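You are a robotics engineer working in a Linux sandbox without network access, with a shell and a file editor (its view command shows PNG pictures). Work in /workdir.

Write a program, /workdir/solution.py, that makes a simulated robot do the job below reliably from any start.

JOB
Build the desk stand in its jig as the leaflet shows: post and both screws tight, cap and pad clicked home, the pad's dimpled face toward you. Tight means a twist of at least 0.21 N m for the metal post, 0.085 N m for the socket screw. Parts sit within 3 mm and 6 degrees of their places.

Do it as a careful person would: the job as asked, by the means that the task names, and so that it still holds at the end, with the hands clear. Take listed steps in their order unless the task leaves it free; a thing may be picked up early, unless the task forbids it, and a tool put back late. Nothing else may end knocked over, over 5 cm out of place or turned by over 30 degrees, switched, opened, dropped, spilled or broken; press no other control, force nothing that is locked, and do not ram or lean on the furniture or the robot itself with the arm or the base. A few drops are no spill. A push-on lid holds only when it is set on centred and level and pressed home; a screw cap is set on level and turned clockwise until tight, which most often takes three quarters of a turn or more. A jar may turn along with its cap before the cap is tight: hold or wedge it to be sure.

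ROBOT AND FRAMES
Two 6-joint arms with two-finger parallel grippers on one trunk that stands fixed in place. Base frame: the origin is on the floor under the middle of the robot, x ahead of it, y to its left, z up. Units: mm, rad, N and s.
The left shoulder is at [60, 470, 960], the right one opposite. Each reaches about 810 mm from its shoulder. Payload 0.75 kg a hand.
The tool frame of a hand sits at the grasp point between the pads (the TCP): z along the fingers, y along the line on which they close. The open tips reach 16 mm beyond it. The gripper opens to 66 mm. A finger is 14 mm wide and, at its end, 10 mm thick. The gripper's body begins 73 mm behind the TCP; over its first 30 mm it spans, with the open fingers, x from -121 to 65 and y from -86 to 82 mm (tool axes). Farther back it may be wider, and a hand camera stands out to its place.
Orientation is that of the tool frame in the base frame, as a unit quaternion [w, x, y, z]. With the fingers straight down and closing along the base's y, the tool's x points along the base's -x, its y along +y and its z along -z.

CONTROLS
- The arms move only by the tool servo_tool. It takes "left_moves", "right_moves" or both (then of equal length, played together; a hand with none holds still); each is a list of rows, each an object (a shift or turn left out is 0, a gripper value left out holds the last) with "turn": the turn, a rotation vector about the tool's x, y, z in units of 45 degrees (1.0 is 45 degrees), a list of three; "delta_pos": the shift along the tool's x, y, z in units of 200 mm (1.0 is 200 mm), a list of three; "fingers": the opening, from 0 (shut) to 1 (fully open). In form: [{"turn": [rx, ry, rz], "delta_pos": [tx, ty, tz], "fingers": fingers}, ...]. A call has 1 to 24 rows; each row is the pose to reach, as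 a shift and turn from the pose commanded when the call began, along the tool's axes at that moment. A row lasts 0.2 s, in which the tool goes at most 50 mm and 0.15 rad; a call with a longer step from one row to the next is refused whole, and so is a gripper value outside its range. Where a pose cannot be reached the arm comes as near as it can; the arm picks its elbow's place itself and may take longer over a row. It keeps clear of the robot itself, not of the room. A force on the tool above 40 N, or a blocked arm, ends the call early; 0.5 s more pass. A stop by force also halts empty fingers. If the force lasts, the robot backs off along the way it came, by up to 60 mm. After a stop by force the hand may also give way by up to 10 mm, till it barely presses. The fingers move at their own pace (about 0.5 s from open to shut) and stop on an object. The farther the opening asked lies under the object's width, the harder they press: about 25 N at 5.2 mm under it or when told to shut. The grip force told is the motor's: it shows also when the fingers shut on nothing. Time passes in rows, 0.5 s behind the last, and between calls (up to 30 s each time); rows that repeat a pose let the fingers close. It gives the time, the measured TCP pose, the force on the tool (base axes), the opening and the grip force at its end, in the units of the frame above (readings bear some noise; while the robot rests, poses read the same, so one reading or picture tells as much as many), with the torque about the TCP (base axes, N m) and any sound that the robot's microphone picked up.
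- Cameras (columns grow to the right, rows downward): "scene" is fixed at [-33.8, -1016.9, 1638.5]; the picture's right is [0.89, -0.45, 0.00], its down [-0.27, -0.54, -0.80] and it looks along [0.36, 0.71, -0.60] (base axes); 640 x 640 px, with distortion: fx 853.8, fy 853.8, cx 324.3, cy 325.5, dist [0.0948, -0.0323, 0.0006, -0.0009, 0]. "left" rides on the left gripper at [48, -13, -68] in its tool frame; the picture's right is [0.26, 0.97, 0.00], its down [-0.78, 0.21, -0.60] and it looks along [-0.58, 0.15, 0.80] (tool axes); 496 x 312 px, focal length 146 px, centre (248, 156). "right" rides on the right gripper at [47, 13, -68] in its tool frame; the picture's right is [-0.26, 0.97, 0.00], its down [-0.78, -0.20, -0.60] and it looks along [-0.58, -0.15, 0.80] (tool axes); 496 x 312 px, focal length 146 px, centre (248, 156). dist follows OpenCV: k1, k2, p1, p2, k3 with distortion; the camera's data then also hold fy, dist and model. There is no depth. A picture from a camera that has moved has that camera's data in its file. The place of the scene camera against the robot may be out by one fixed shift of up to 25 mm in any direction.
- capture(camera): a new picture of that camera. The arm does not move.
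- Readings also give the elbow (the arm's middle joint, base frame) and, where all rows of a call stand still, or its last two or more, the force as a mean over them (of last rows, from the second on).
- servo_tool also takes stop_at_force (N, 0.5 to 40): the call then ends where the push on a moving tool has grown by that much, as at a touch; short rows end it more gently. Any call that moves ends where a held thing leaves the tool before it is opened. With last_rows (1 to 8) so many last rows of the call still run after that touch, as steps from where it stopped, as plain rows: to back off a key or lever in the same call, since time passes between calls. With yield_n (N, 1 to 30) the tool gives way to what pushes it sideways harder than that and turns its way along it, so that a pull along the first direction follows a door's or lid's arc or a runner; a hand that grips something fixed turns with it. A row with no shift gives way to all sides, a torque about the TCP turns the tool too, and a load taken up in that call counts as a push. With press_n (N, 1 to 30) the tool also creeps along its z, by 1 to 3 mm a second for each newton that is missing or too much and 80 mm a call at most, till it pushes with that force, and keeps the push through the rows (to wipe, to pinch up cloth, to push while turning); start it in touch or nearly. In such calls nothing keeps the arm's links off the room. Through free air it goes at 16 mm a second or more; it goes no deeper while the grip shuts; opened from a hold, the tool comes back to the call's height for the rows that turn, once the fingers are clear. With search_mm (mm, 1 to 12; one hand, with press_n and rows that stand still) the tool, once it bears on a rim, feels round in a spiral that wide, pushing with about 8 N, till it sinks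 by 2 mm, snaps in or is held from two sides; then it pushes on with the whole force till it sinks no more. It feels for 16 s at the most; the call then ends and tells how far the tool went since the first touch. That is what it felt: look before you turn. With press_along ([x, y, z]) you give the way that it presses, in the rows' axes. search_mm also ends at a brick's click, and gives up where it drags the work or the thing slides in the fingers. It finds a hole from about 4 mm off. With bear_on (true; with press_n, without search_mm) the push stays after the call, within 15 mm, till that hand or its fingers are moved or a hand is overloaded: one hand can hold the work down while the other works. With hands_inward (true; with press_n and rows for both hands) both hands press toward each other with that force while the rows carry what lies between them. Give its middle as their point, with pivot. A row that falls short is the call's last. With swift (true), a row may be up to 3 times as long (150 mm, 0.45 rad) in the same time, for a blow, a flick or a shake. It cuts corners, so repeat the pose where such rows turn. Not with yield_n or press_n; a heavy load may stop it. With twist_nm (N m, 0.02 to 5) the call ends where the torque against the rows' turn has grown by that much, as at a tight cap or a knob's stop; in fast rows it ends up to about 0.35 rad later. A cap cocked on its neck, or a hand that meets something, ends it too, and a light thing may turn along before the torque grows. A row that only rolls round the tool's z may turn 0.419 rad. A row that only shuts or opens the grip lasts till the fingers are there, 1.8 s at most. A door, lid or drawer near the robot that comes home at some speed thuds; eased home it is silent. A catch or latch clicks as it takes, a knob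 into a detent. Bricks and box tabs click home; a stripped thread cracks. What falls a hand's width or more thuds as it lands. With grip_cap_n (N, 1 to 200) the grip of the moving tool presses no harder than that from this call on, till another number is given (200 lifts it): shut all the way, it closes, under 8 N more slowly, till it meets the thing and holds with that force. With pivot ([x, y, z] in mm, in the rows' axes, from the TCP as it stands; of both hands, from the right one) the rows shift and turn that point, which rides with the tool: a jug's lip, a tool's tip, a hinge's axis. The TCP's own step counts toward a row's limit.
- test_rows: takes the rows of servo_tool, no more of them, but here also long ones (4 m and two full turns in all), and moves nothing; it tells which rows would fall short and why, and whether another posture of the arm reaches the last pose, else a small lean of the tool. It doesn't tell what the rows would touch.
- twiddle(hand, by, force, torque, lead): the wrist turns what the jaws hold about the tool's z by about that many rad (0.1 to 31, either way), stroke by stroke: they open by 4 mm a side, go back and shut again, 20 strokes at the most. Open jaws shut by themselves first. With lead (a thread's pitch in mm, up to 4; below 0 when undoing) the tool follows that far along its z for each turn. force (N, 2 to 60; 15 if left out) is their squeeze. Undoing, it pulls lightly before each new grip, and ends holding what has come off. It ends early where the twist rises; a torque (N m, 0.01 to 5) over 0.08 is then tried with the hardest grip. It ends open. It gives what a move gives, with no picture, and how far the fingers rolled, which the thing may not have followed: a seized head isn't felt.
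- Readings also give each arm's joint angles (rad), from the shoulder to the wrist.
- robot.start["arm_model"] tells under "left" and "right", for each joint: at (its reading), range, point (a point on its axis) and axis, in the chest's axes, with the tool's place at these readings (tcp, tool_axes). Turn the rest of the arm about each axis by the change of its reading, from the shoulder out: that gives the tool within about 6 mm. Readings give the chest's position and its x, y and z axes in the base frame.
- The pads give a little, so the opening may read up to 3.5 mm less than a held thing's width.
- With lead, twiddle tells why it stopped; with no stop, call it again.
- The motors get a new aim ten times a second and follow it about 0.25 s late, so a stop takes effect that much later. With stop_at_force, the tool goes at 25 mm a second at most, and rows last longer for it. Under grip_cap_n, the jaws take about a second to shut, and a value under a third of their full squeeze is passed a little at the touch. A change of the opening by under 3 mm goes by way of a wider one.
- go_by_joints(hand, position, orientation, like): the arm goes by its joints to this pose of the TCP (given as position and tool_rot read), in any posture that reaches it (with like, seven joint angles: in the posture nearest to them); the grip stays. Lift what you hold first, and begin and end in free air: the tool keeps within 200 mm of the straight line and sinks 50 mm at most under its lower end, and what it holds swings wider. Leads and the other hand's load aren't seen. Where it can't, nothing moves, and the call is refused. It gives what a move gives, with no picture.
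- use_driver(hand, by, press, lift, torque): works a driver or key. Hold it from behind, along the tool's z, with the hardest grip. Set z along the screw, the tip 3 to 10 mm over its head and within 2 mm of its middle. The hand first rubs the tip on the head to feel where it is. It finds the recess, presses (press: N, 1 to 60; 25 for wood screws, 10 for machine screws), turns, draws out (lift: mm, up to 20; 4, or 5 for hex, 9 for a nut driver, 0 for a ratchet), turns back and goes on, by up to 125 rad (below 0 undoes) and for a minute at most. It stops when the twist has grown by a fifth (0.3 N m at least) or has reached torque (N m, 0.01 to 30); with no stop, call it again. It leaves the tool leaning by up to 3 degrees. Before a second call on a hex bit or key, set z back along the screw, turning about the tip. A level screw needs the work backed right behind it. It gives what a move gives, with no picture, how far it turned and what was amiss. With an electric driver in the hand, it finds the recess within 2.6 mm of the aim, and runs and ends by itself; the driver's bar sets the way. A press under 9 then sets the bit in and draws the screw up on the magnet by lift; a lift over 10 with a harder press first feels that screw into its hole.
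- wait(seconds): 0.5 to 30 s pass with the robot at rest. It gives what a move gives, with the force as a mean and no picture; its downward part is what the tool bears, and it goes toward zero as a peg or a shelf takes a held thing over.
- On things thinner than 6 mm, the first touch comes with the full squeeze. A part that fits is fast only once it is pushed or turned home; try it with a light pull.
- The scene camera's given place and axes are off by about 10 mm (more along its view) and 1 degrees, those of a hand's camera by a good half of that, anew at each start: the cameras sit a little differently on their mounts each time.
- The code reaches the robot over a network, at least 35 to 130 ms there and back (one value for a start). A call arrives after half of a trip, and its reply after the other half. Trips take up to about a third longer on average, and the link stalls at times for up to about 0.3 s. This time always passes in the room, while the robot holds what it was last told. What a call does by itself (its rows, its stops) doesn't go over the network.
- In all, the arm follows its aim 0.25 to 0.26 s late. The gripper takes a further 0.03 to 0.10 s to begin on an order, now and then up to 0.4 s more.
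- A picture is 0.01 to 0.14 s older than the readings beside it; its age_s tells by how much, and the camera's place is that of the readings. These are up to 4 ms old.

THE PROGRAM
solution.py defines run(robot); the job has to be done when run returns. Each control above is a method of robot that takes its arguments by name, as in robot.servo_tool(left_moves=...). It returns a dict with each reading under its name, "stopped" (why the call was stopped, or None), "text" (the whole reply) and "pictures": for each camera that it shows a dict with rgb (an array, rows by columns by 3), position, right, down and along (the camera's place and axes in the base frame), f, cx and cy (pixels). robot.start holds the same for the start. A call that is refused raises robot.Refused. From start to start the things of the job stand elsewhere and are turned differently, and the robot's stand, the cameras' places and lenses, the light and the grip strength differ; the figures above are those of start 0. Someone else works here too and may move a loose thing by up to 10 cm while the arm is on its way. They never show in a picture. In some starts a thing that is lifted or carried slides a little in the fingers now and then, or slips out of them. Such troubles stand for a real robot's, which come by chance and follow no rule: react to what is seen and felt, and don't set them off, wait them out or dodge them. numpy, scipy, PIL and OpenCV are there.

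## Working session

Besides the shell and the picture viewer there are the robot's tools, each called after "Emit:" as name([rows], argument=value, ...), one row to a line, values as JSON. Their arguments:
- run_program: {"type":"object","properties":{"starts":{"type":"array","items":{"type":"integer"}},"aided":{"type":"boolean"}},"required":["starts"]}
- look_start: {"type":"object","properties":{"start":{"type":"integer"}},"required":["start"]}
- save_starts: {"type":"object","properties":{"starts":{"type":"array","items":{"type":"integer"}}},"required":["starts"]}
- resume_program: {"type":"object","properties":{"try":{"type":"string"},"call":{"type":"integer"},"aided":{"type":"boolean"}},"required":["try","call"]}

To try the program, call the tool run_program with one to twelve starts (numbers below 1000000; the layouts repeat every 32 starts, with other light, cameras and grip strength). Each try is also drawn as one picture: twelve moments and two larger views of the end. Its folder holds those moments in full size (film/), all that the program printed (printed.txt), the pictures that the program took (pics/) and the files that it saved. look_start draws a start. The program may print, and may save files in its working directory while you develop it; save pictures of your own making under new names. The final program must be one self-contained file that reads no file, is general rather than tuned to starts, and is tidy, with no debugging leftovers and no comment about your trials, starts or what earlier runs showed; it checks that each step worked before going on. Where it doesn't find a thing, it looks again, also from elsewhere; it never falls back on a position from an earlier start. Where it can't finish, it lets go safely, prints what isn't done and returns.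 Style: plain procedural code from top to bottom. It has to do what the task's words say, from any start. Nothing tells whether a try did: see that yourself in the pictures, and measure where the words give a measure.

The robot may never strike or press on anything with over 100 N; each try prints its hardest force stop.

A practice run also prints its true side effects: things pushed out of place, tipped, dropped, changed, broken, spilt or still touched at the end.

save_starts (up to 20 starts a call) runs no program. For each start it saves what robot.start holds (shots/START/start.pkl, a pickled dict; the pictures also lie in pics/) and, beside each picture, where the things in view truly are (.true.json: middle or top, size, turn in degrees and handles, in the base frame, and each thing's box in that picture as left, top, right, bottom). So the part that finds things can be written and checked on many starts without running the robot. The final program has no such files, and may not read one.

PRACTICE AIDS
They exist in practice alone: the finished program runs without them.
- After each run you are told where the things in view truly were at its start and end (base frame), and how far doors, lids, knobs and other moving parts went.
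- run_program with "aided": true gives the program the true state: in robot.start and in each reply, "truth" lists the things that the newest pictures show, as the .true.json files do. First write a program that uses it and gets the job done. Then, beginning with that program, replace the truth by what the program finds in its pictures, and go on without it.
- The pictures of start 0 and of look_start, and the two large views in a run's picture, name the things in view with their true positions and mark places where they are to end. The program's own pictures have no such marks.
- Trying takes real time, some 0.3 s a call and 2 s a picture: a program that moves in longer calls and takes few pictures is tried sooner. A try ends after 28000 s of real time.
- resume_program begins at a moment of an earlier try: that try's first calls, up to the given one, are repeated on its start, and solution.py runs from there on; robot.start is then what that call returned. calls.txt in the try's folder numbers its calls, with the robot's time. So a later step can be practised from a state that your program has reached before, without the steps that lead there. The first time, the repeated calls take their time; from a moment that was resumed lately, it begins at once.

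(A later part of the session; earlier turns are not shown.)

```bash
cd /workdir; ls; wc -l src/*.py main.py; cat sol_full.py; cat smoke.py; cat tracer.py
```

```text
__pycache__
ba.py
ba2.py
build.py
c1.pkl
c1.py
c2.py
c3.pkl
c3.py
c3w.pkl
c4.py
cal.py
calls.py
cmdtrack.py
dbg.py
dev.py
dim.py
e1.py
e2.py
ed.py
ex.py
f1.py
f2.pkl
f2.py
f3.py
hooks.py
inhand.py
kin.py
lg.py
main.py
o1.txt
o2.txt
ortho.py
pics
r1.py
rp.py
runs
shots
show.py
smoke.py
sol_full.py
solution.py
src
src_ctx4
src_ctx5
src_ctx6
start0
t1.py
t10.py
t11.py
t12.py
t13.py
t14.py
t15.py
t2.py
t3.py
t4.py
t5.py
t6.py
t7.py
t8.py
t9.py
tracer.py
tt.sh
v
vis.py
   275 src/p1_geometry.py
   165 src/p2_filter.py
   242 src/p3_sight.py
   255 src/p4_motion.py
   260 src/p5_finding.py
   488 src/p6_handling.py
   146 src/p7_job.py
  1831 main.py
  3662 total
import sys,os; os.environ['OPENBLAS_NUM_THREADS']='1'; sys.path.insert(0,'/workdir')
import main as M, hooks
import tracer as tr
def run(robot):
    tr.guard(M.run,hooks.Recorder(robot))
"""dev only: runs solution.py on a kinematic dummy to catch plain errors"""
import os,sys,pickle,io,contextlib,traceback,time
os.environ['OPENBLAS_NUM_THREADS']='1'
import numpy as np, main as M
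from main import *
class Stop(BaseException): pass
class Dummy:
    class Refused(Exception): pass
    def __init__(s,limit):
        s.start=pickle.load(open('/workdir/shots/0/start.pkl','rb')); s.n=0; s.limit=limit; s.gap={h:66. for h in HANDS}; s.T=None
    def init(s):
        if s.T is None: s.q={h:state['joints'][h].copy() for h in HANDS}; s.T={h:chain(h,s.q[h])[0] for h in HANDS}
    def go(s,h,T):
        s.T[h]=T; a=joints_for(h,T); lag,band=friction(s.q[h]); s.q[h]=np.clip(s.q[h],a+lag-band,a+lag+band)
    def reply(s):
        s.n+=1
        if s.n>s.limit: raise Stop
        r={'stopped':None,'text':'','time':0,'truth':[],'heard':'snap'}
        for h in HANDS:
            T=chain(h,s.q[h])[0]; r.update({h+'_position':list(T[:3,3]),h+'_tool_rot':list(np.roll(Rotation.from_matrix(T[:3,:3]).as_quat(),1)),h+'_force':[0,0,0],h+'_moment':[0,0,.4],h+'_finger_gap':s.gap[h],h+'_gripper_force':25,h+'_joint angles':list(np.insert(s.q[h],2,0))})
        return r
    def servo_tool(s,**k):
        s.init()
        for h in HANDS:
            T0=s.T[h]
            for w in k.get(h+'_moves',[]):
                s.go(h,T0@from_twist(np.r_[np.array(w.get('delta_pos',[0,0,0]))*200,np.array(w.get('turn',[0,0,0]))*45*DEG]))
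                if 'fingers' in w: s.gap[h]=w['fingers']*66 or state.get('width',20)
        return s.reply()
    def go_by_joints(s,hand,position,orientation,like=None):
        s.init(); s.go(hand,frame(Rotation.from_quat(np.roll(orientation,-1)).as_matrix(),position)); return s.reply()
    def wait(s,seconds): s.init(); return s.reply()
    def capture(s,camera):
        s.init(); s.n+=1; p=dict(s.start['pictures'][camera]); C=chain(camera,s.q[camera])[0]@state['mount'][camera]
        p.update(rgb=np.full_like(p['rgb'],120),position=C[:3,3],right=C[:3,0],down=C[:3,1],along=C[:3,2]); return {'pictures':{camera:p},'stopped':None}
os.environ['NOSHOT']='1'
if len(sys.argv)<4: M.track=lambda *a,**k:{'support':.6}
import solution
os.makedirs('/tmp/smoke',exist_ok=True); os.chdir('/tmp/smoke'); out=io.StringIO(); t=time.time()
try:
    with contextlib.redirect_stdout(out): solution.run(Dummy(int(sys.argv[1]) if len(sys.argv)>1 else 400))
except Stop: pass
except Exception: traceback.print_exc(limit=-3)
print(out.getvalue()[-int(sys.argv[2]) if len(sys.argv)>2 else -300:],'%.0f s'%(time.time()-t))
"""dev only: tracing and checkpoints"""
import os,pickle,cv2,numpy as np,main as M,hooks,dbg,sys,time
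from main import *
np.set_printoptions(suppress=True,precision=2,linewidth=220)
VERB={'out':False}
LOG={}
CAP={'end':1e9,'all':2600,'part':520,'troubles':4}
class Enough(BaseException): pass
def n(): return state['robot'].n
def log(*a,end='\n'):
    if 'f' not in LOG: LOG['f']=open('trace.txt','w')
    print(*a,end=end,file=LOG['f'],flush=True)
    if VERB['out']: print(*a,end=end)
def note(*a): log(f"[{n()}]",*a)
def say(*a): print(f"[{n()}]",*a,flush=True); note('##',*a) if not VERB['out'] else None
def f1(v): return '('+' '.join('%.1f'%x for x in v)+')'
last={}
T0=time.time()
def where(hand):
    x=held_by(hand)
    return f1(above_seat(x)) if x in SEATS and SEATS[x][0] in state['built']+['jig'] and np.linalg.norm(above_seat(x)[:2])<20 else ''
def true(name):
    c=[(P,t) for k,P,t in dbg.true_poses(state['robot'].truth or []) if k==kind_of(name)]
    if not c or name not in things: return ''
    E=pose_of(name); P,t=min(c,key=lambda c:np.linalg.norm(c[0][:3,3]-E[:3,3]))
    return 'est%s err%s tilt %d%s'%(E[:3,3].round().astype(int),f1(E[:3,3]-P[:3,3]),t,'' if kind_of(name) in ROUND else ' yaw %.0f/%.0f'%(yaw_of(E)/DEG,yaw_of(P)/DEG))
def wrap_fn(name):
    def deco(f):
        g=getattr(M,name); setattr(M,name,lambda *a,**k: f(g,*a,**k))
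    return deco
@wrap_fn('snapshot')
def _(g,hand):
    last['view']=g(hand); return last['view']
@wrap_fn('track')
def _(g,view,name,least=.25):
    r=g(view,name,least)
    if r and least<1: last.setdefault('sup',{})[name]=r['support']
    if r and least>1: last.setdefault('try',[]).append(r['support'])
    return r
@wrap_fn('track_all')
def _(g,view,name):
    last['sup']={}; s=g(view,name); hand=view['hand']
    t=' '.join(f"{a}:{b:.2f}" for a,b in last['sup'].items() if a==name or b<.25); last['s']=s
    x=held_by(hand)
    if x: T=things[x]['pose']; t+=f" in{f1(T[:3,3])} lean{f1(pose_of(x)[:2,2]/DEG)} {where(hand)}"
    tr=last.pop('try',[])
    if len(tr)==2 and tr[1]>=tr[0]+.05: note('SLID %.2f>%.2f'%tuple(tr),t,true(name))
    else: note('  look',hand[0],t)
    return s
@wrap_fn('order')
def _(g,control,**k):
    if state['reply']['time']>CAP['end']: raise Enough('time')
    try: r=g(control,**k)
    except BaseException as e:
        note('order',control,repr(e)[:150],state['reply'].get('heard')); raise
    if r['stopped'] or r.get('heard'):
        h=k.get('hand') or ('left' if 'left_moves' in k else 'right')
        note(control,(r['stopped'] or '')[:70],r.get('heard') or '','F',r[h+'_force'],'gap',r[h+'_finger_gap'],where(h))
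    return r
@wrap_fn('settle')
def _(g,hand,goal,spot,*a,**k):
    n0=n(); r=g(hand,goal,spot,*a,**k)
    if not VERB['out']: note('  settle',(n()-n0)//3,f1(-miss_of(hand,goal,spot)),'trim',f1(state['trim'][hand]),'stretch %.0f'%stretch(hand,goal))
    return r
@wrap_fn('sink')
def _(g,hand,d):
    r=g(hand,d); log('s%.0f:%.1f'%(d,r),end=' '); return r
@wrap_fn('wiggle')
def _(g,hand,a,b):
    w=where(hand); r=g(hand,a,b); note(w,'wiggle %.1f: %.1f'%(a,r),where(hand)); return r
@wrap_fn('line_up')
def _(g,name,hand,shift):
    w=where(hand); g(name,hand,shift); note(w,'lined',where(hand))
@wrap_fn('glide')
def _(g,hand,*a):
    g(hand,*a); note('glide',where(hand))
@wrap_fn('wind_up')
def _(g,hand,torque):
    last['tw']=[]; r=g(hand,torque); note('wind_up %.3f'%torque,r,' '.join('%.2f'%x for x in last.pop('tw'))); return r
@wrap_fn('twist_on')
def _(g,*a):
    r=g(*a); last.get('tw',[]).append(r); return r
def tru(*keys): return [(t['name'][:3],[int(c) for c in t['centre']],t['tilt'],int(t['yaw'])) for t in state['robot'].truth or [] if t['name'][:5] in keys and t['centre'][2]>800]
@wrap_fn('roll_to')
def _(g,hand,aim,roll,pace):
    q=roll_of(hand); z=pose_of(hand)[:3,3]; F=state['reply'][hand+'_gripper_force']; r=g(hand,aim,roll,pace)
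    if roll>q: note('stroke %.2f gap %.1f F %.0f d%s z %.1f M %.2f'%(roll_of(hand)-q,gap_of(hand),F,f1(pose_of(hand)[:3,3]-z),z[2]-16.5,twist_on(hand)),tru('socke','arm c','metal'))
    return r
@wrap_fn('plan_carry')
def _(g,name,*a):
    way,spot=g(name,*a); state['width']=way['width']
    note('PLAN',name,way['hand'],'cost %.1f'%way['cost'],'tilt',round(np.arccos(-way['grip'][2,2])/DEG),'w',way['width'],'' if spot is None else 'relay %s'%spot[:2,3].round()); return way,spot
@wrap_fn('approach')
def _(g,name,way):
    r=g(name,way); note('approach',name,r,'%.2f'%last['s'],true(name)); return r
for fn in ('pick','bring','set_down','let_go','tighten','enter','lower','press_home','find_again'):
    def f(g,name,*a,fn=fn):
        r=g(name,*a); h=[x for x in HANDS if held_by(x)]
        note(fn,name,'' if r is None else r,'%.2f lie%s'%(last['s'],f1(to_twist(invert(seat_of(name))@pose_of(name))/[1,1,1,DEG,DEG,DEG])) if fn=='let_go' else '',(where(h[0])+' gap %.1f'%gap_of(h[0])) if h else '',true(name))
        if fn in('bring','let_go','set_down'): shot(fn+'_'+name)
        if fn=='bring': state['way']=a[0]; save(name+'_hover')
        return r
    wrap_fn(fn)(f)
@wrap_fn('persist')
def _(g,step,*a):
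    CAP['end']=min(CAP['all'],state['reply']['time']+CAP['part']*(1.5 if a and a[0] in THREADS else 1))
    r=g(step,*a); save(a[0] if a else step.__name__); return r
def save(tag):
    pickle.dump(({k:v for k,v in state.items() if k!='robot'},dict(things),n()),open(f'ck_{tag}.pkl','wb')); note('CK',tag,'%.0f %.0f'%(state['reply']['time'],time.time()-T0))
def restore(robot,path):
    s,t,k=pickle.load(open(path,'rb')); state.clear(); state.update(lost={},done=[],dropped=None); state.update(s); things.clear(); things.update(t)
    state['robot']=hooks.Recorder(robot,k) if not isinstance(robot,hooks.Replay) else robot
def shot(tag,crop=(130,0,370,190)):
    if 'view' in last and not os.environ.get('NOSHOT'): cv2.imwrite(f'o_{n():04d}_{tag}.jpg',dbg.overlay(last['view'],crop=crop,S=3)[...,::-1])
_print=print
def _p(*a,**k):
    note('!!',*a); _print(f'[{n()}]',*a,**k); CAP['troubles']-=1
    if CAP['troubles']<=0: raise Enough('troubles')
def guard(f,*a):
    try: f(*a)
    except Enough as e: note('!! ENOUGH',e); _print('enough',e,n(),len(state['done']))
M.print=_p
```

```bash
cd /workdir; cat src/p1*.py src/p2*.py
```

```text
"""Builds the desk stand of the leaflet in its jig.

The hand cameras are matched against edge models of the parts. One Kalman filter holds the
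errors of both arms and the pose of every thing, so a held part and its seat are always
known against each other. Lengths are in mm, angles in rad, poses are 4 x 4 matrices.
"""
import functools

import cv2
import numpy as np
from scipy.spatial.transform import Rotation

# ---------------------------------------------------------------- poses

DEG = np.pi / 180
UP = np.array([0., 0., 1.])
DOWN = np.diag([-1., 1., -1.])
FREE = 1e4


def frame(R=np.eye(3), p=(0, 0, 0)):
    T = np.eye(4)
    T[:3, :3], T[:3, 3] = R, p
    return T


def rot_y(a):
    c, s = np.cos(a), np.sin(a)
    return np.array([[c, 0, s], [0, 1, 0], [-s, 0, c]])


def rot_z(a):
    c, s = np.cos(a), np.sin(a)
    return np.array([[c, -s, 0], [s, c, 0], [0, 0, 1]])


def at(x=0., y=0., z=0., yaw=0.):
    return frame(rot_z(yaw), (x, y, z))


def yaw_of(T):
    return np.arctan2(T[1, 0], T[0, 0])


def wrap(a):
    return (a + np.pi) % (2 * np.pi) - np.pi


def invert(T):
    return frame(T[:3, :3].T, -T[:3, 3] @ T[:3, :3])


def apply(T, points):
    return points @ T[:3, :3].T + T[:3, 3]


def from_twist(d):
    return frame(Rotation.from_rotvec(d[3:]).as_matrix(), d[:3])


def to_twist(T):
    return np.r_[T[:3, 3], Rotation.from_matrix(T[:3, :3]).as_rotvec()]


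def adjoint(T):
    A = np.zeros((6, 6))
    A[:3, :3] = A[3:, 3:] = T[:3, :3]
    A[:3, 3:] = np.cross(T[:3, 3], T[:3, :3].T).T
    return A


def spread(side, height, lean, turn):
    """Standard deviations of a pose: mm sideways, mm upward, degrees of lean and of turn."""
    return np.array([side, side, height, lean * DEG, lean * DEG, turn * DEG])


# ---------------------------------------------------------------- the robot

HANDS = ('left', 'right')
OTHER = {'left': 'right', 'right': 'left'}
SIDE = {'left': -1, 'right': 1}
SHOULDER = {'left': np.array([60., 470., 960.]), 'right': np.array([60., -470., 960.])}
UPPER_ARM, FOREARM, WRIST = np.array([59.55, 0., 299.95]), 300., 199.8
JOINT_LOW = np.array([-2.9, -1.7, 0.3, -2.9, 0.15, -2.9])
JOINT_HIGH = np.array([2.9, 1.17, 3.0, 2.9, 2.1, 2.9])
OPENING = 66.
MOUNT = {hand: frame(Rotation.from_matrix([[-.2560 * s, -.7750, -.5778], [.9667, -.2053 * s, -.1530 * s],
                                           [0, -.5977, .8017]]).as_matrix(), (48, 12.9 * s, -67.6))
         for hand, s in SIDE.items()}
# A finger in tool axes, y counted outward from its gripping face: the hulls of its two halves, its clear edges.
FINGER_BLADE = np.array([[7.3, .2, 16.8], [.4, .1, 16.6], [-2.4, .7, 11.6], [9.7, 3.4, 13.9], [18.2, 21.2, -27.4],
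                         [-23, 6.3, -46.4], [22, 7.4, -55], [-26, 7, -64], [22, 7, -62]])
FINGER_ROOT = np.array([[18.2, 21.2, -27.4], [20, 31, -36], [22, 41, -48], [22, 45, -60], [22, 7.4, -55], [0, 9, -62]])
FINGER_EDGES = np.array([[[7.3, .25, 16.77], [.43, .15, 16.55], [3, 1, 8]],
                         [[-2.37, .68, 11.63], [-22.96, 6.29, -46.42], [0, 2, 0]],
                         [[9.67, 3.39, 13.85], [18.15, 21.2, -27.43], [10, 4, -15]],
                         [[5.63, 3.61, -13.82], [10.53, 6.2, -39.86], [14, 5, -25]],
                         [[21.98, 7.41, -55.19], [.26, 9.52, -54.76], [10, 8, -62]],
                         [[13.7, 6.67, -45.32], [20.88, 7.58, -53.01], [22, 6, -42]]])


def chain(hand, q):
    """The tool's pose at joint angles q, each joint's axis and a point on it, and the links' directions."""
    s, shoulder = SIDE[hand], SHOULDER[hand]
    R1 = rot_z(s * q[0]) @ rot_y(q[1])
    R3 = R1 @ rot_y(q[2]) @ rot_z(s * q[3])
    R5 = R3 @ rot_y(q[4]) @ rot_z(s * q[5])
    elbow = shoulder + R1 @ UPPER_ARM
    wrist = elbow + FOREARM * R3[:, 2]
    axes = np.array([s * UP, R1[:, 1], R1[:, 1], s * R3[:, 2], R3[:, 1], s * R5[:, 2]])
    points = np.array([shoulder, shoulder, elbow, wrist, wrist, wrist])
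    links = np.array([(elbow - shoulder) / FOREARM, R3[:, 2], R5[:, 2], R5[:, 0]])
    return frame(R5, wrist + WRIST * R5[:, 2]), axes, points, links


def joints_for(hand, T):
    s, R = SIDE[hand], T[:3, :3]
    w = T[:3, 3] - WRIST * R[:, 2] - SHOULDER[hand]
    upper, crook = np.linalg.norm(UPPER_ARM), np.arctan2(UPPER_ARM[0], UPPER_ARM[2])
    bend = np.arccos(np.clip((w @ w - upper ** 2 - FOREARM ** 2) / (2 * upper * FOREARM), -1, 1))
    waist = np.arctan2(w[1], w[0])
    lean = np.arctan2(np.hypot(w[0], w[1]), w[2]) - np.arctan2(FOREARM * np.sin(bend), upper + FOREARM * np.cos(bend))
    M = (rot_z(waist) @ rot_y(lean + bend)).T @ R
    return np.array([s * waist, lean - crook, bend + crook, s * np.arctan2(M[1, 2], M[0, 2]),
                     np.arccos(np.clip(M[2, 2], -1, 1)), s * np.arctan2(M[2, 1], -M[2, 0])])


def stretch(hand, T):
    return np.linalg.norm(T[:3, 3] - WRIST * T[:3, 2] - SHOULDER[hand])


# ---------------------------------------------------------------- the things

TABLE = 750.
DISC, BLOCK = 0, 1


def disc(x, y, z0, z1, radius, hole=0., edged=True):
    return DISC, x, y, z0, z1, radius, hole, 0., edged


def block(x, y, z0, z1, length, width, yaw=0., edged=True):
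    return BLOCK, x, y, z0, z1, length / 2, width / 2, yaw * DEG, edged


def tower(x, length, top):
    return [block(x, 0, 8, top, length, 33.6)] + [block(x, y, top, top + 5.5, length, 4.5) for y in (-14.55, 14.55)]


BOARD_POSTS = -107.5 + 43 * np.arange(6)
SHAPES = {
    'jig': [block(68, 0, 0, 8, 263, 122)] + tower(136.5, 28, 142) + tower(175.5, 20, 158.5)
    + [block(48.6 * np.cos(a * DEG), 48.6 * np.sin(a * DEG), 8, 12, 5.5, 24, a) for a in (45, 135, 225, 315)]
    + [block(x, -52.3, 8, 13, 6, 11) for x in (-9.4, 9.4)],
    'tray': [block(0, 0, 0, 3, 165, 70)] + [s for x in (-47.5, 47.5) for s in (disc(x, 0, 3, 16, 13), disc(x, 0, 16, 21, 6.5))],
    'board': [block(0, 0, 0, 3, 250, 60)] + [disc(x, 0, 3, 16, 7.5) for x in BOARD_POSTS[:4]]
    + [disc(x, 0, 16, 21, 5.3) for x in BOARD_POSTS[:2]] + [disc(x, 0, 3, 17, 8.2, 3.7) for x in BOARD_POSTS[4:]],
    'rack': [block(0, -35, 0, 3, 180, 125), block(42, -62, 3, 20, 40, 52, edged=False), block(-48, -62, 3, 20, 14, 52, edged=False)]
    + [block(x, 0, 3, 48, 12, 30, edged=False) for x in (-33, 33)],
    'foot': [disc(0, 0, 0, 3.5, 45), block(0, -50, 0, 3.5, 12, 14), disc(0, 0, 3.5, 34.5, 7.8), disc(0, 0, 34.5, 52, 3.6)],
    'weight': [disc(0, 0, 0, 6, 28, 8.3)],
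    'dome': [disc(0, 0, 0, 4, 45), disc(0, 0, 4, 14, 38, edged=False), disc(0, 0, 14, 24, 26, edged=False),
             disc(0, 0, 24, 33, 19.5, 7.9)],
    'post': [disc(0, 0, 0, 81, 16), disc(0, 0, 81, 111, 10.6)],
    'sleeve': [disc(0, 0, 0, 80, 20, 17.2)],
    'collar': [disc(0, 0, 0, 19, 21, 11.9), block(30, 0, 0, 12, 30, 17.4), disc(50, 0, 0, 12, 12), disc(50, 0, 12, 30.5, 5.1, 3.2)],
    'cap': [disc(0, 0, 0, 11, 19.6), disc(0, 0, 11, 15, 12, edged=False)],
    'nylon': [disc(0, 0, 0, 2, 12, 5.8)],
    'arm': [disc(0, 0, 0, 13.3, 12, 6), block(40, 0, 0, 13.3, 66, 17.5), block(80.3, 0, 0, 13.3, 17.4, 24), disc(89, 0, 0, 13.3, 12),
            disc(89, 0, 13.3, 32, 5.1, 3.2)],
    'cup': [disc(0, 0, 0, 5.4, 11, 3.2)],
    'screw': [disc(0, 0, 0, 12, 3), disc(0, 0, 12, 18, 4.8, 2.7)],
    'holder': [disc(0, 0, 0, 13.3, 12, 6), block(15, 0, 0, 13.3, 14, 17.5), block(34, 0, 0, 3, 24, 24), block(34, 0, 3, 32, 24, 17.5)],
    'pad': [block(0, 0, 19, 123, 86, 8), block(0, 0, 0, 19, 12, 4)],
}
# The leaning leaflet and the wall behind it, from the leaflet's lower edge.
BACKDROP = [block(0, 100 + 16 * k, -5, 30 * (k + 1), 426, 200) for k in range(9)] + [block(0, 245, -5, 600, 1600, 100)]
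FORKS = {'arm': np.array([136.5, 0, 141.5]), 'holder': np.array([175.5, 0, 157.5])}
FIXTURES = ('jig', 'tray', 'board', 'rack')
ROUND = ('weight', 'dome', 'post', 'sleeve', 'cap', 'nylon', 'cup', 'screw')


def kind_of(name):
    return name.rstrip('12')


def edge_points(solids, eye, step):
    """Points and directions along the edges that the solids show to an eye."""
    points, ways, owners = [], [], []

    def line(a, b, owner):
        a, b = np.array(a, float), np.array(b, float)
        length = np.linalg.norm(b - a)
        n = int(length / step + .5)
        if n:
            points.append(a + np.outer((np.arange(n) + .5) / n, b - a))
            ways.append(np.tile((b - a) / length, (n, 1)))
            owners.append(np.full(n, owner))

    for owner, (form, x, y, z0, z1, a, b, yaw, edged) in enumerate(solids):
        if edged and form == DISC:
            for r in (a, b) if b else (a,):
                t = np.linspace(0, 2 * np.pi, max(12, int(2 * np.pi * r / step)), endpoint=False)
                for z in (z0, z1):
                    points.append(np.c_[x + r * np.cos(t), y + r * np.sin(t), np.full(len(t), z)])
                    ways.append(np.c_[-np.sin(t), np.cos(t), 0 * t])
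                    owners.append(np.full(len(t), owner))
            away = np.hypot(eye[0] - x, eye[1] - y)
            for s in (-1, 1) if away > 1.05 * a else ():
                t = np.arctan2(eye[1] - y, eye[0] - x) + s * np.arccos(a / away)
                foot = x + a * np.cos(t), y + a * np.sin(t)
                line((*foot, z0), (*foot, z1), owner)
        elif edged:
            corners = np.array([[a, b], [-a, b], [-a, -b], [a, -b]]) @ rot_z(yaw)[:2, :2].T + [x, y]
            for i in range(4):
                line((*corners[i], z0), (*corners[i], z1), owner)
                for z in (z0, z1):
                    line((*corners[i], z), (*corners[i - 1], z), owner)
    points, ways, owners = np.vstack(points), np.vstack(ways), np.concatenate(owners)
    tops = np.array([s[4] for s in solids])[owners]
    keep = np.ones(len(points), bool)
    for k, solid in enumerate(solids):
        keep &= (owners == k) | (tops > solid[4] + .3) | (clearance([solid], points) > .05)
    return points[keep], ways[keep]


def clearance(solids, points):
    """How far each point lies outside the solids (below zero: inside)."""
    nearest = np.full(points.shape[:-1], FREE)
    for form, x, y, z0, z1, a, b, yaw, _ in solids:
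        p = points[..., :2] - [x, y]
        if form == DISC:
            r = np.hypot(p[..., 0], p[..., 1])
            side = np.maximum(r - a, b - r) if b else r - a
        else:
            side = (abs(p @ rot_z(yaw)[:2, :2]) - [a, b]).max(-1)
        nearest = np.minimum(nearest, np.maximum(side, np.maximum(z0 - points[..., 2], points[..., 2] - z1)))
    return nearest


def hidden(solids, points, eye, grow):
    """Which points the solids, grown a little, hide from an eye."""
    out = np.zeros(len(points), bool)
    sight = eye - points + 1e-9
    for form, x, y, z0, z1, a, b, yaw, _ in solids:
        u, v = (z0 - grow - points[:, 2]) / sight[:, 2], (z1 + grow - points[:, 2]) / sight[:, 2]
        enter, leave = np.maximum(np.minimum(u, v), 0), np.minimum(np.maximum(u, v), 1)
        p, d = points[:, :2] - [x, y], sight[:, :2]
        if form == DISC:
            dd, pd = (d * d).sum(1), (p * d).sum(1)
            half = np.sqrt(np.maximum(pd * pd - dd * ((p * p).sum(1) - (a + grow) ** 2), 0))
            enter, leave = np.maximum(enter, (-pd - half) / dd), np.minimum(leave, (half - pd) / dd)
            hit = leave > enter
            if b:
                hit &= np.maximum(np.hypot(*(p + d * enter[:, None]).T), np.hypot(*(p + d * leave[:, None]).T)) > b - grow
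        else:
            R, size = rot_z(yaw)[:2, :2], np.array([a, b]) + grow
            u, v = (-size - p @ R) / (d @ R), (size - p @ R) / (d @ R)
            hit = np.minimum(leave, np.maximum(u, v).min(1)) > np.maximum(enter, np.minimum(u, v).max(1))
        out |= hit
    return out


def extent(solids):
    """The middle and the radius of a ball round the solids."""
    ends = np.array([[x + sx * reach, y + sy * reach, z] for form, x, y, z0, z1, a, b, _, _ in solids
                     for reach in [np.hypot(a, b) if form == BLOCK else a]
                     for sx, sy in ((1, 0), (-1, 0), (0, 1), (0, -1)) for z in (z0, z1)])
    middle = (ends.min(0) + ends.max(0)) / 2
    return middle, np.linalg.norm(ends - middle, axis=1).max()


BALL = {kind: extent(solids) for kind, solids in SHAPES.items()}


# ---------------------------------------------------------------- what is known, and how well

NAMES = ('jig', 'tray', 'board', 'rack', 'foot', 'weight1', 'weight2', 'dome', 'post', 'sleeve', 'collar', 'cap',
         'nylon1', 'nylon2', 'arm', 'cup1', 'cup2', 'screw1', 'screw2', 'holder', 'pad')
# The errors of an arm: joint offsets, play in the joints, sag (joint, link that loads it), the camera's seat.
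SAG = ((1, 0), (1, 1), (1, 2), (2, 1), (2, 2), (3, 2), (4, 2), (3, 3), (4, 3), (5, 3))
PLAY, DRIFT = .17 * DEG, .1 * DEG
ARM_SPREAD = np.r_[np.array([1.2, 1.2, 1.2, 2, 2, 2]) * DEG, [PLAY] * 6,
                   np.array([.6, .7, .4, .6, .5, 1.2, 1.2, .4, .4, .4]) * DEG, spread(5, 6.5, .5, .5)]
ARM_SIZE = len(ARM_SPREAD)
SLOT = {hand: i * ARM_SIZE + np.arange(ARM_SIZE) for i, hand in enumerate(HANDS)}
SLOT.update({name: 2 * ARM_SIZE + 6 * i + np.arange(6) for i, name in enumerate(NAMES)})
SIZE = 2 * ARM_SIZE + 6 * len(NAMES)

READING = spread(.07, .07, .05, .05)

state = {}
things = {}


def begin(robot):
    things.clear()
    state.clear()
    state.update(robot=robot, random=np.random.default_rng(0), built=[], done=[], command=dict.fromkeys(HANDS), mount={},
                 sounds='', lost={}, dropped=None, trim={hand: np.zeros(3) for hand in HANDS},
                 errors={hand: np.zeros(ARM_SIZE) for hand in HANDS}, joints={hand: np.zeros(6) for hand in HANDS},
                 cov=np.diag(np.r_[ARM_SPREAD, ARM_SPREAD, np.zeros(6 * len(NAMES))] ** 2))
    take_reply(robot.start)
    for hand in HANDS:
        tool = camera_reading(robot.start['pictures'][hand]) @ invert(MOUNT[hand])
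        state['mount'][hand] = frame(p=-apply(invert(tool), np.array(robot.start[hand + '_position']))) @ MOUNT[hand]


def camera_reading(picture):
    axes = np.array([picture['right'], picture['down'], picture['along']]).T
    return frame(Rotation.from_matrix(axes).as_matrix(), picture['position'])


def joints_at(hand, T, rough, deviation):
    """Joint angles that agree best with a pose reading and with rough angles."""
    q = rough
    for _ in range(2):
        F, axes, points, _ = chain(hand, q)
        J = np.c_[np.cross(axes, T[:3, 3] - points), axes].T / READING[:, None]
        miss = np.r_[T[:3, 3] - F[:3, 3], Rotation.from_matrix(T[:3, :3] @ F[:3, :3].T).as_rotvec()] / READING
        q = q + np.linalg.solve(J.T @ J + np.eye(6) / deviation ** 2, J.T @ miss + (rough - q) / deviation ** 2)
    return q


def take_reply(reply):
    state['reply'] = reply
    for hand in HANDS:
        T = frame(Rotation.from_quat(np.roll(reply[hand + '_tool_rot'], -1)).as_matrix(), reply[hand + '_position'])
        set_joints(hand, joints_at(hand, T, np.delete(reply[hand + '_joint angles'], 2), .04 * DEG))
    return reply


def gap_of(hand):
    return state['reply'][hand + '_finger_gap']


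def set_joints(hand, q):
    """Notes new joint readings. The play of each joint that moved is unknown again, and its offset drifts."""
    moved = abs(q - state['joints'][hand])
    kept = np.exp(-.25 * (moved / PLAY) ** 2)
    offsets, slots, cov = SLOT[hand][:6], SLOT[hand][6:12], state['cov']
    cov[offsets, offsets] += DRIFT ** 2 * np.minimum(moved + moved.mean(), 1)
    cov[slots] *= kept[:, None]
    cov[:, slots] *= kept
    cov[slots, slots] += PLAY ** 2 * (1 - kept ** 2)
    state['errors'][hand][6:12] *= kept
    state['joints'][hand] = q


def error_basis(hand, q):
    _, axes, _, links = chain(hand, q)
    moments = axes @ np.cross(UP, links).T
    basis = np.c_[np.eye(6), np.eye(6), np.zeros((6, len(SAG)))]
    for k, (joint, link) in enumerate(SAG):
        basis[joint, 12 + k] = moments[joint, link]
    return basis


def locate(name):
    """The true pose of a hand, a thing or the room (None), and how it hangs on the filter's state."""
    J = np.zeros((6, SIZE))
    if name is None:
        return np.eye(4), J
    if name in HANDS:
        q = state['joints'][name]
        basis = error_basis(name, q)
        T, axes, points, _ = chain(name, q + basis @ state['errors'][name][:-6])
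        J[:, SLOT[name][:-6]] = np.c_[np.cross(points, axes), axes].T @ basis
        return T, J
    T, J = locate(things[name]['on'])
    T = T @ things[name]['pose']
    J[:, SLOT[name]] = adjoint(T)
    return T, J


def pose_of(name):
    return pose_of(things[name]['on']) @ things[name]['pose'] if name in things else locate(name)[0]


def camera_seat(hand):
    d = state['errors'][hand][-6:]
    return frame(from_twist(d)[:3, :3] @ MOUNT[hand][:3, :3], MOUNT[hand][:3, 3] + d[:3])


def locate_camera(hand):
    T, J = locate(hand)
    seat = camera_seat(hand)
    J[:, SLOT[hand][-6:]] = adjoint(T @ frame(p=seat[:3, 3]))
    return T @ seat, J


def correct(J, information, twist):
    """Kalman step for a measured twist that hangs on the state by J."""
    PJ = state['cov'] @ J.T
    gain = PJ @ np.linalg.solve(np.eye(6) + information @ J @ PJ, information)
    change, cov = gain @ twist, state['cov'] - gain @ PJ.T
    state['cov'] = (cov + cov.T) / 2
    for hand in HANDS:
        state['errors'][hand] += change[SLOT[hand]]
    for name, thing in things.items():
        thing['pose'] = thing['pose'] @ from_twist(change[SLOT[name]])


def loosen(name, deviations, axes=np.eye(4)):
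    """Adds doubt to a thing's pose, given in axes that are placed in the thing's own frame."""
    A = adjoint(axes)
    state['cov'][np.ix_(SLOT[name], SLOT[name])] += A @ np.diag(deviations ** 2) @ A.T


def put(name, on, pose, deviations):
    """Starts a thing afresh at a pose on another one."""
    things[name] = {'on': on, 'pose': pose}
    state['cov'][SLOT[name]] = 0
    state['cov'][:, SLOT[name]] = 0
    loosen(name, deviations)


def hand_over(name, on):
    """From now on the thing rides on another one, or on a hand, or on the room."""
    (T, J), (base, base_J) = locate(name), locate(on)
    A = np.eye(SIZE)
    A[SLOT[name]] = adjoint(invert(T)) @ (J - base_J)
    state['cov'] = A @ state['cov'] @ A.T
    things[name] = {'on': on, 'pose': invert(base) @ T}


def pin(name, spot, base, place, deviations):
    """Tells the filter that a spot of a thing lies at a place of its base, within the deviations."""
    (T, J), (B, base_J) = locate(name), locate(base)
    T, B = T @ spot, B @ place
    correct(adjoint(invert(B)) @ (J - base_J), np.diag(deviations ** -2.), -to_twist(invert(B) @ T))


def doubt(name, base, spot=np.eye(4)):
    """Standard deviations of a spot of a thing against its base."""
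    (T, J), (_, base_J) = locate(name), locate(base)
    J = adjoint(invert(T @ spot)) @ (J - base_J)
    return np.sqrt(np.diag(J @ state['cov'] @ J.T))
```

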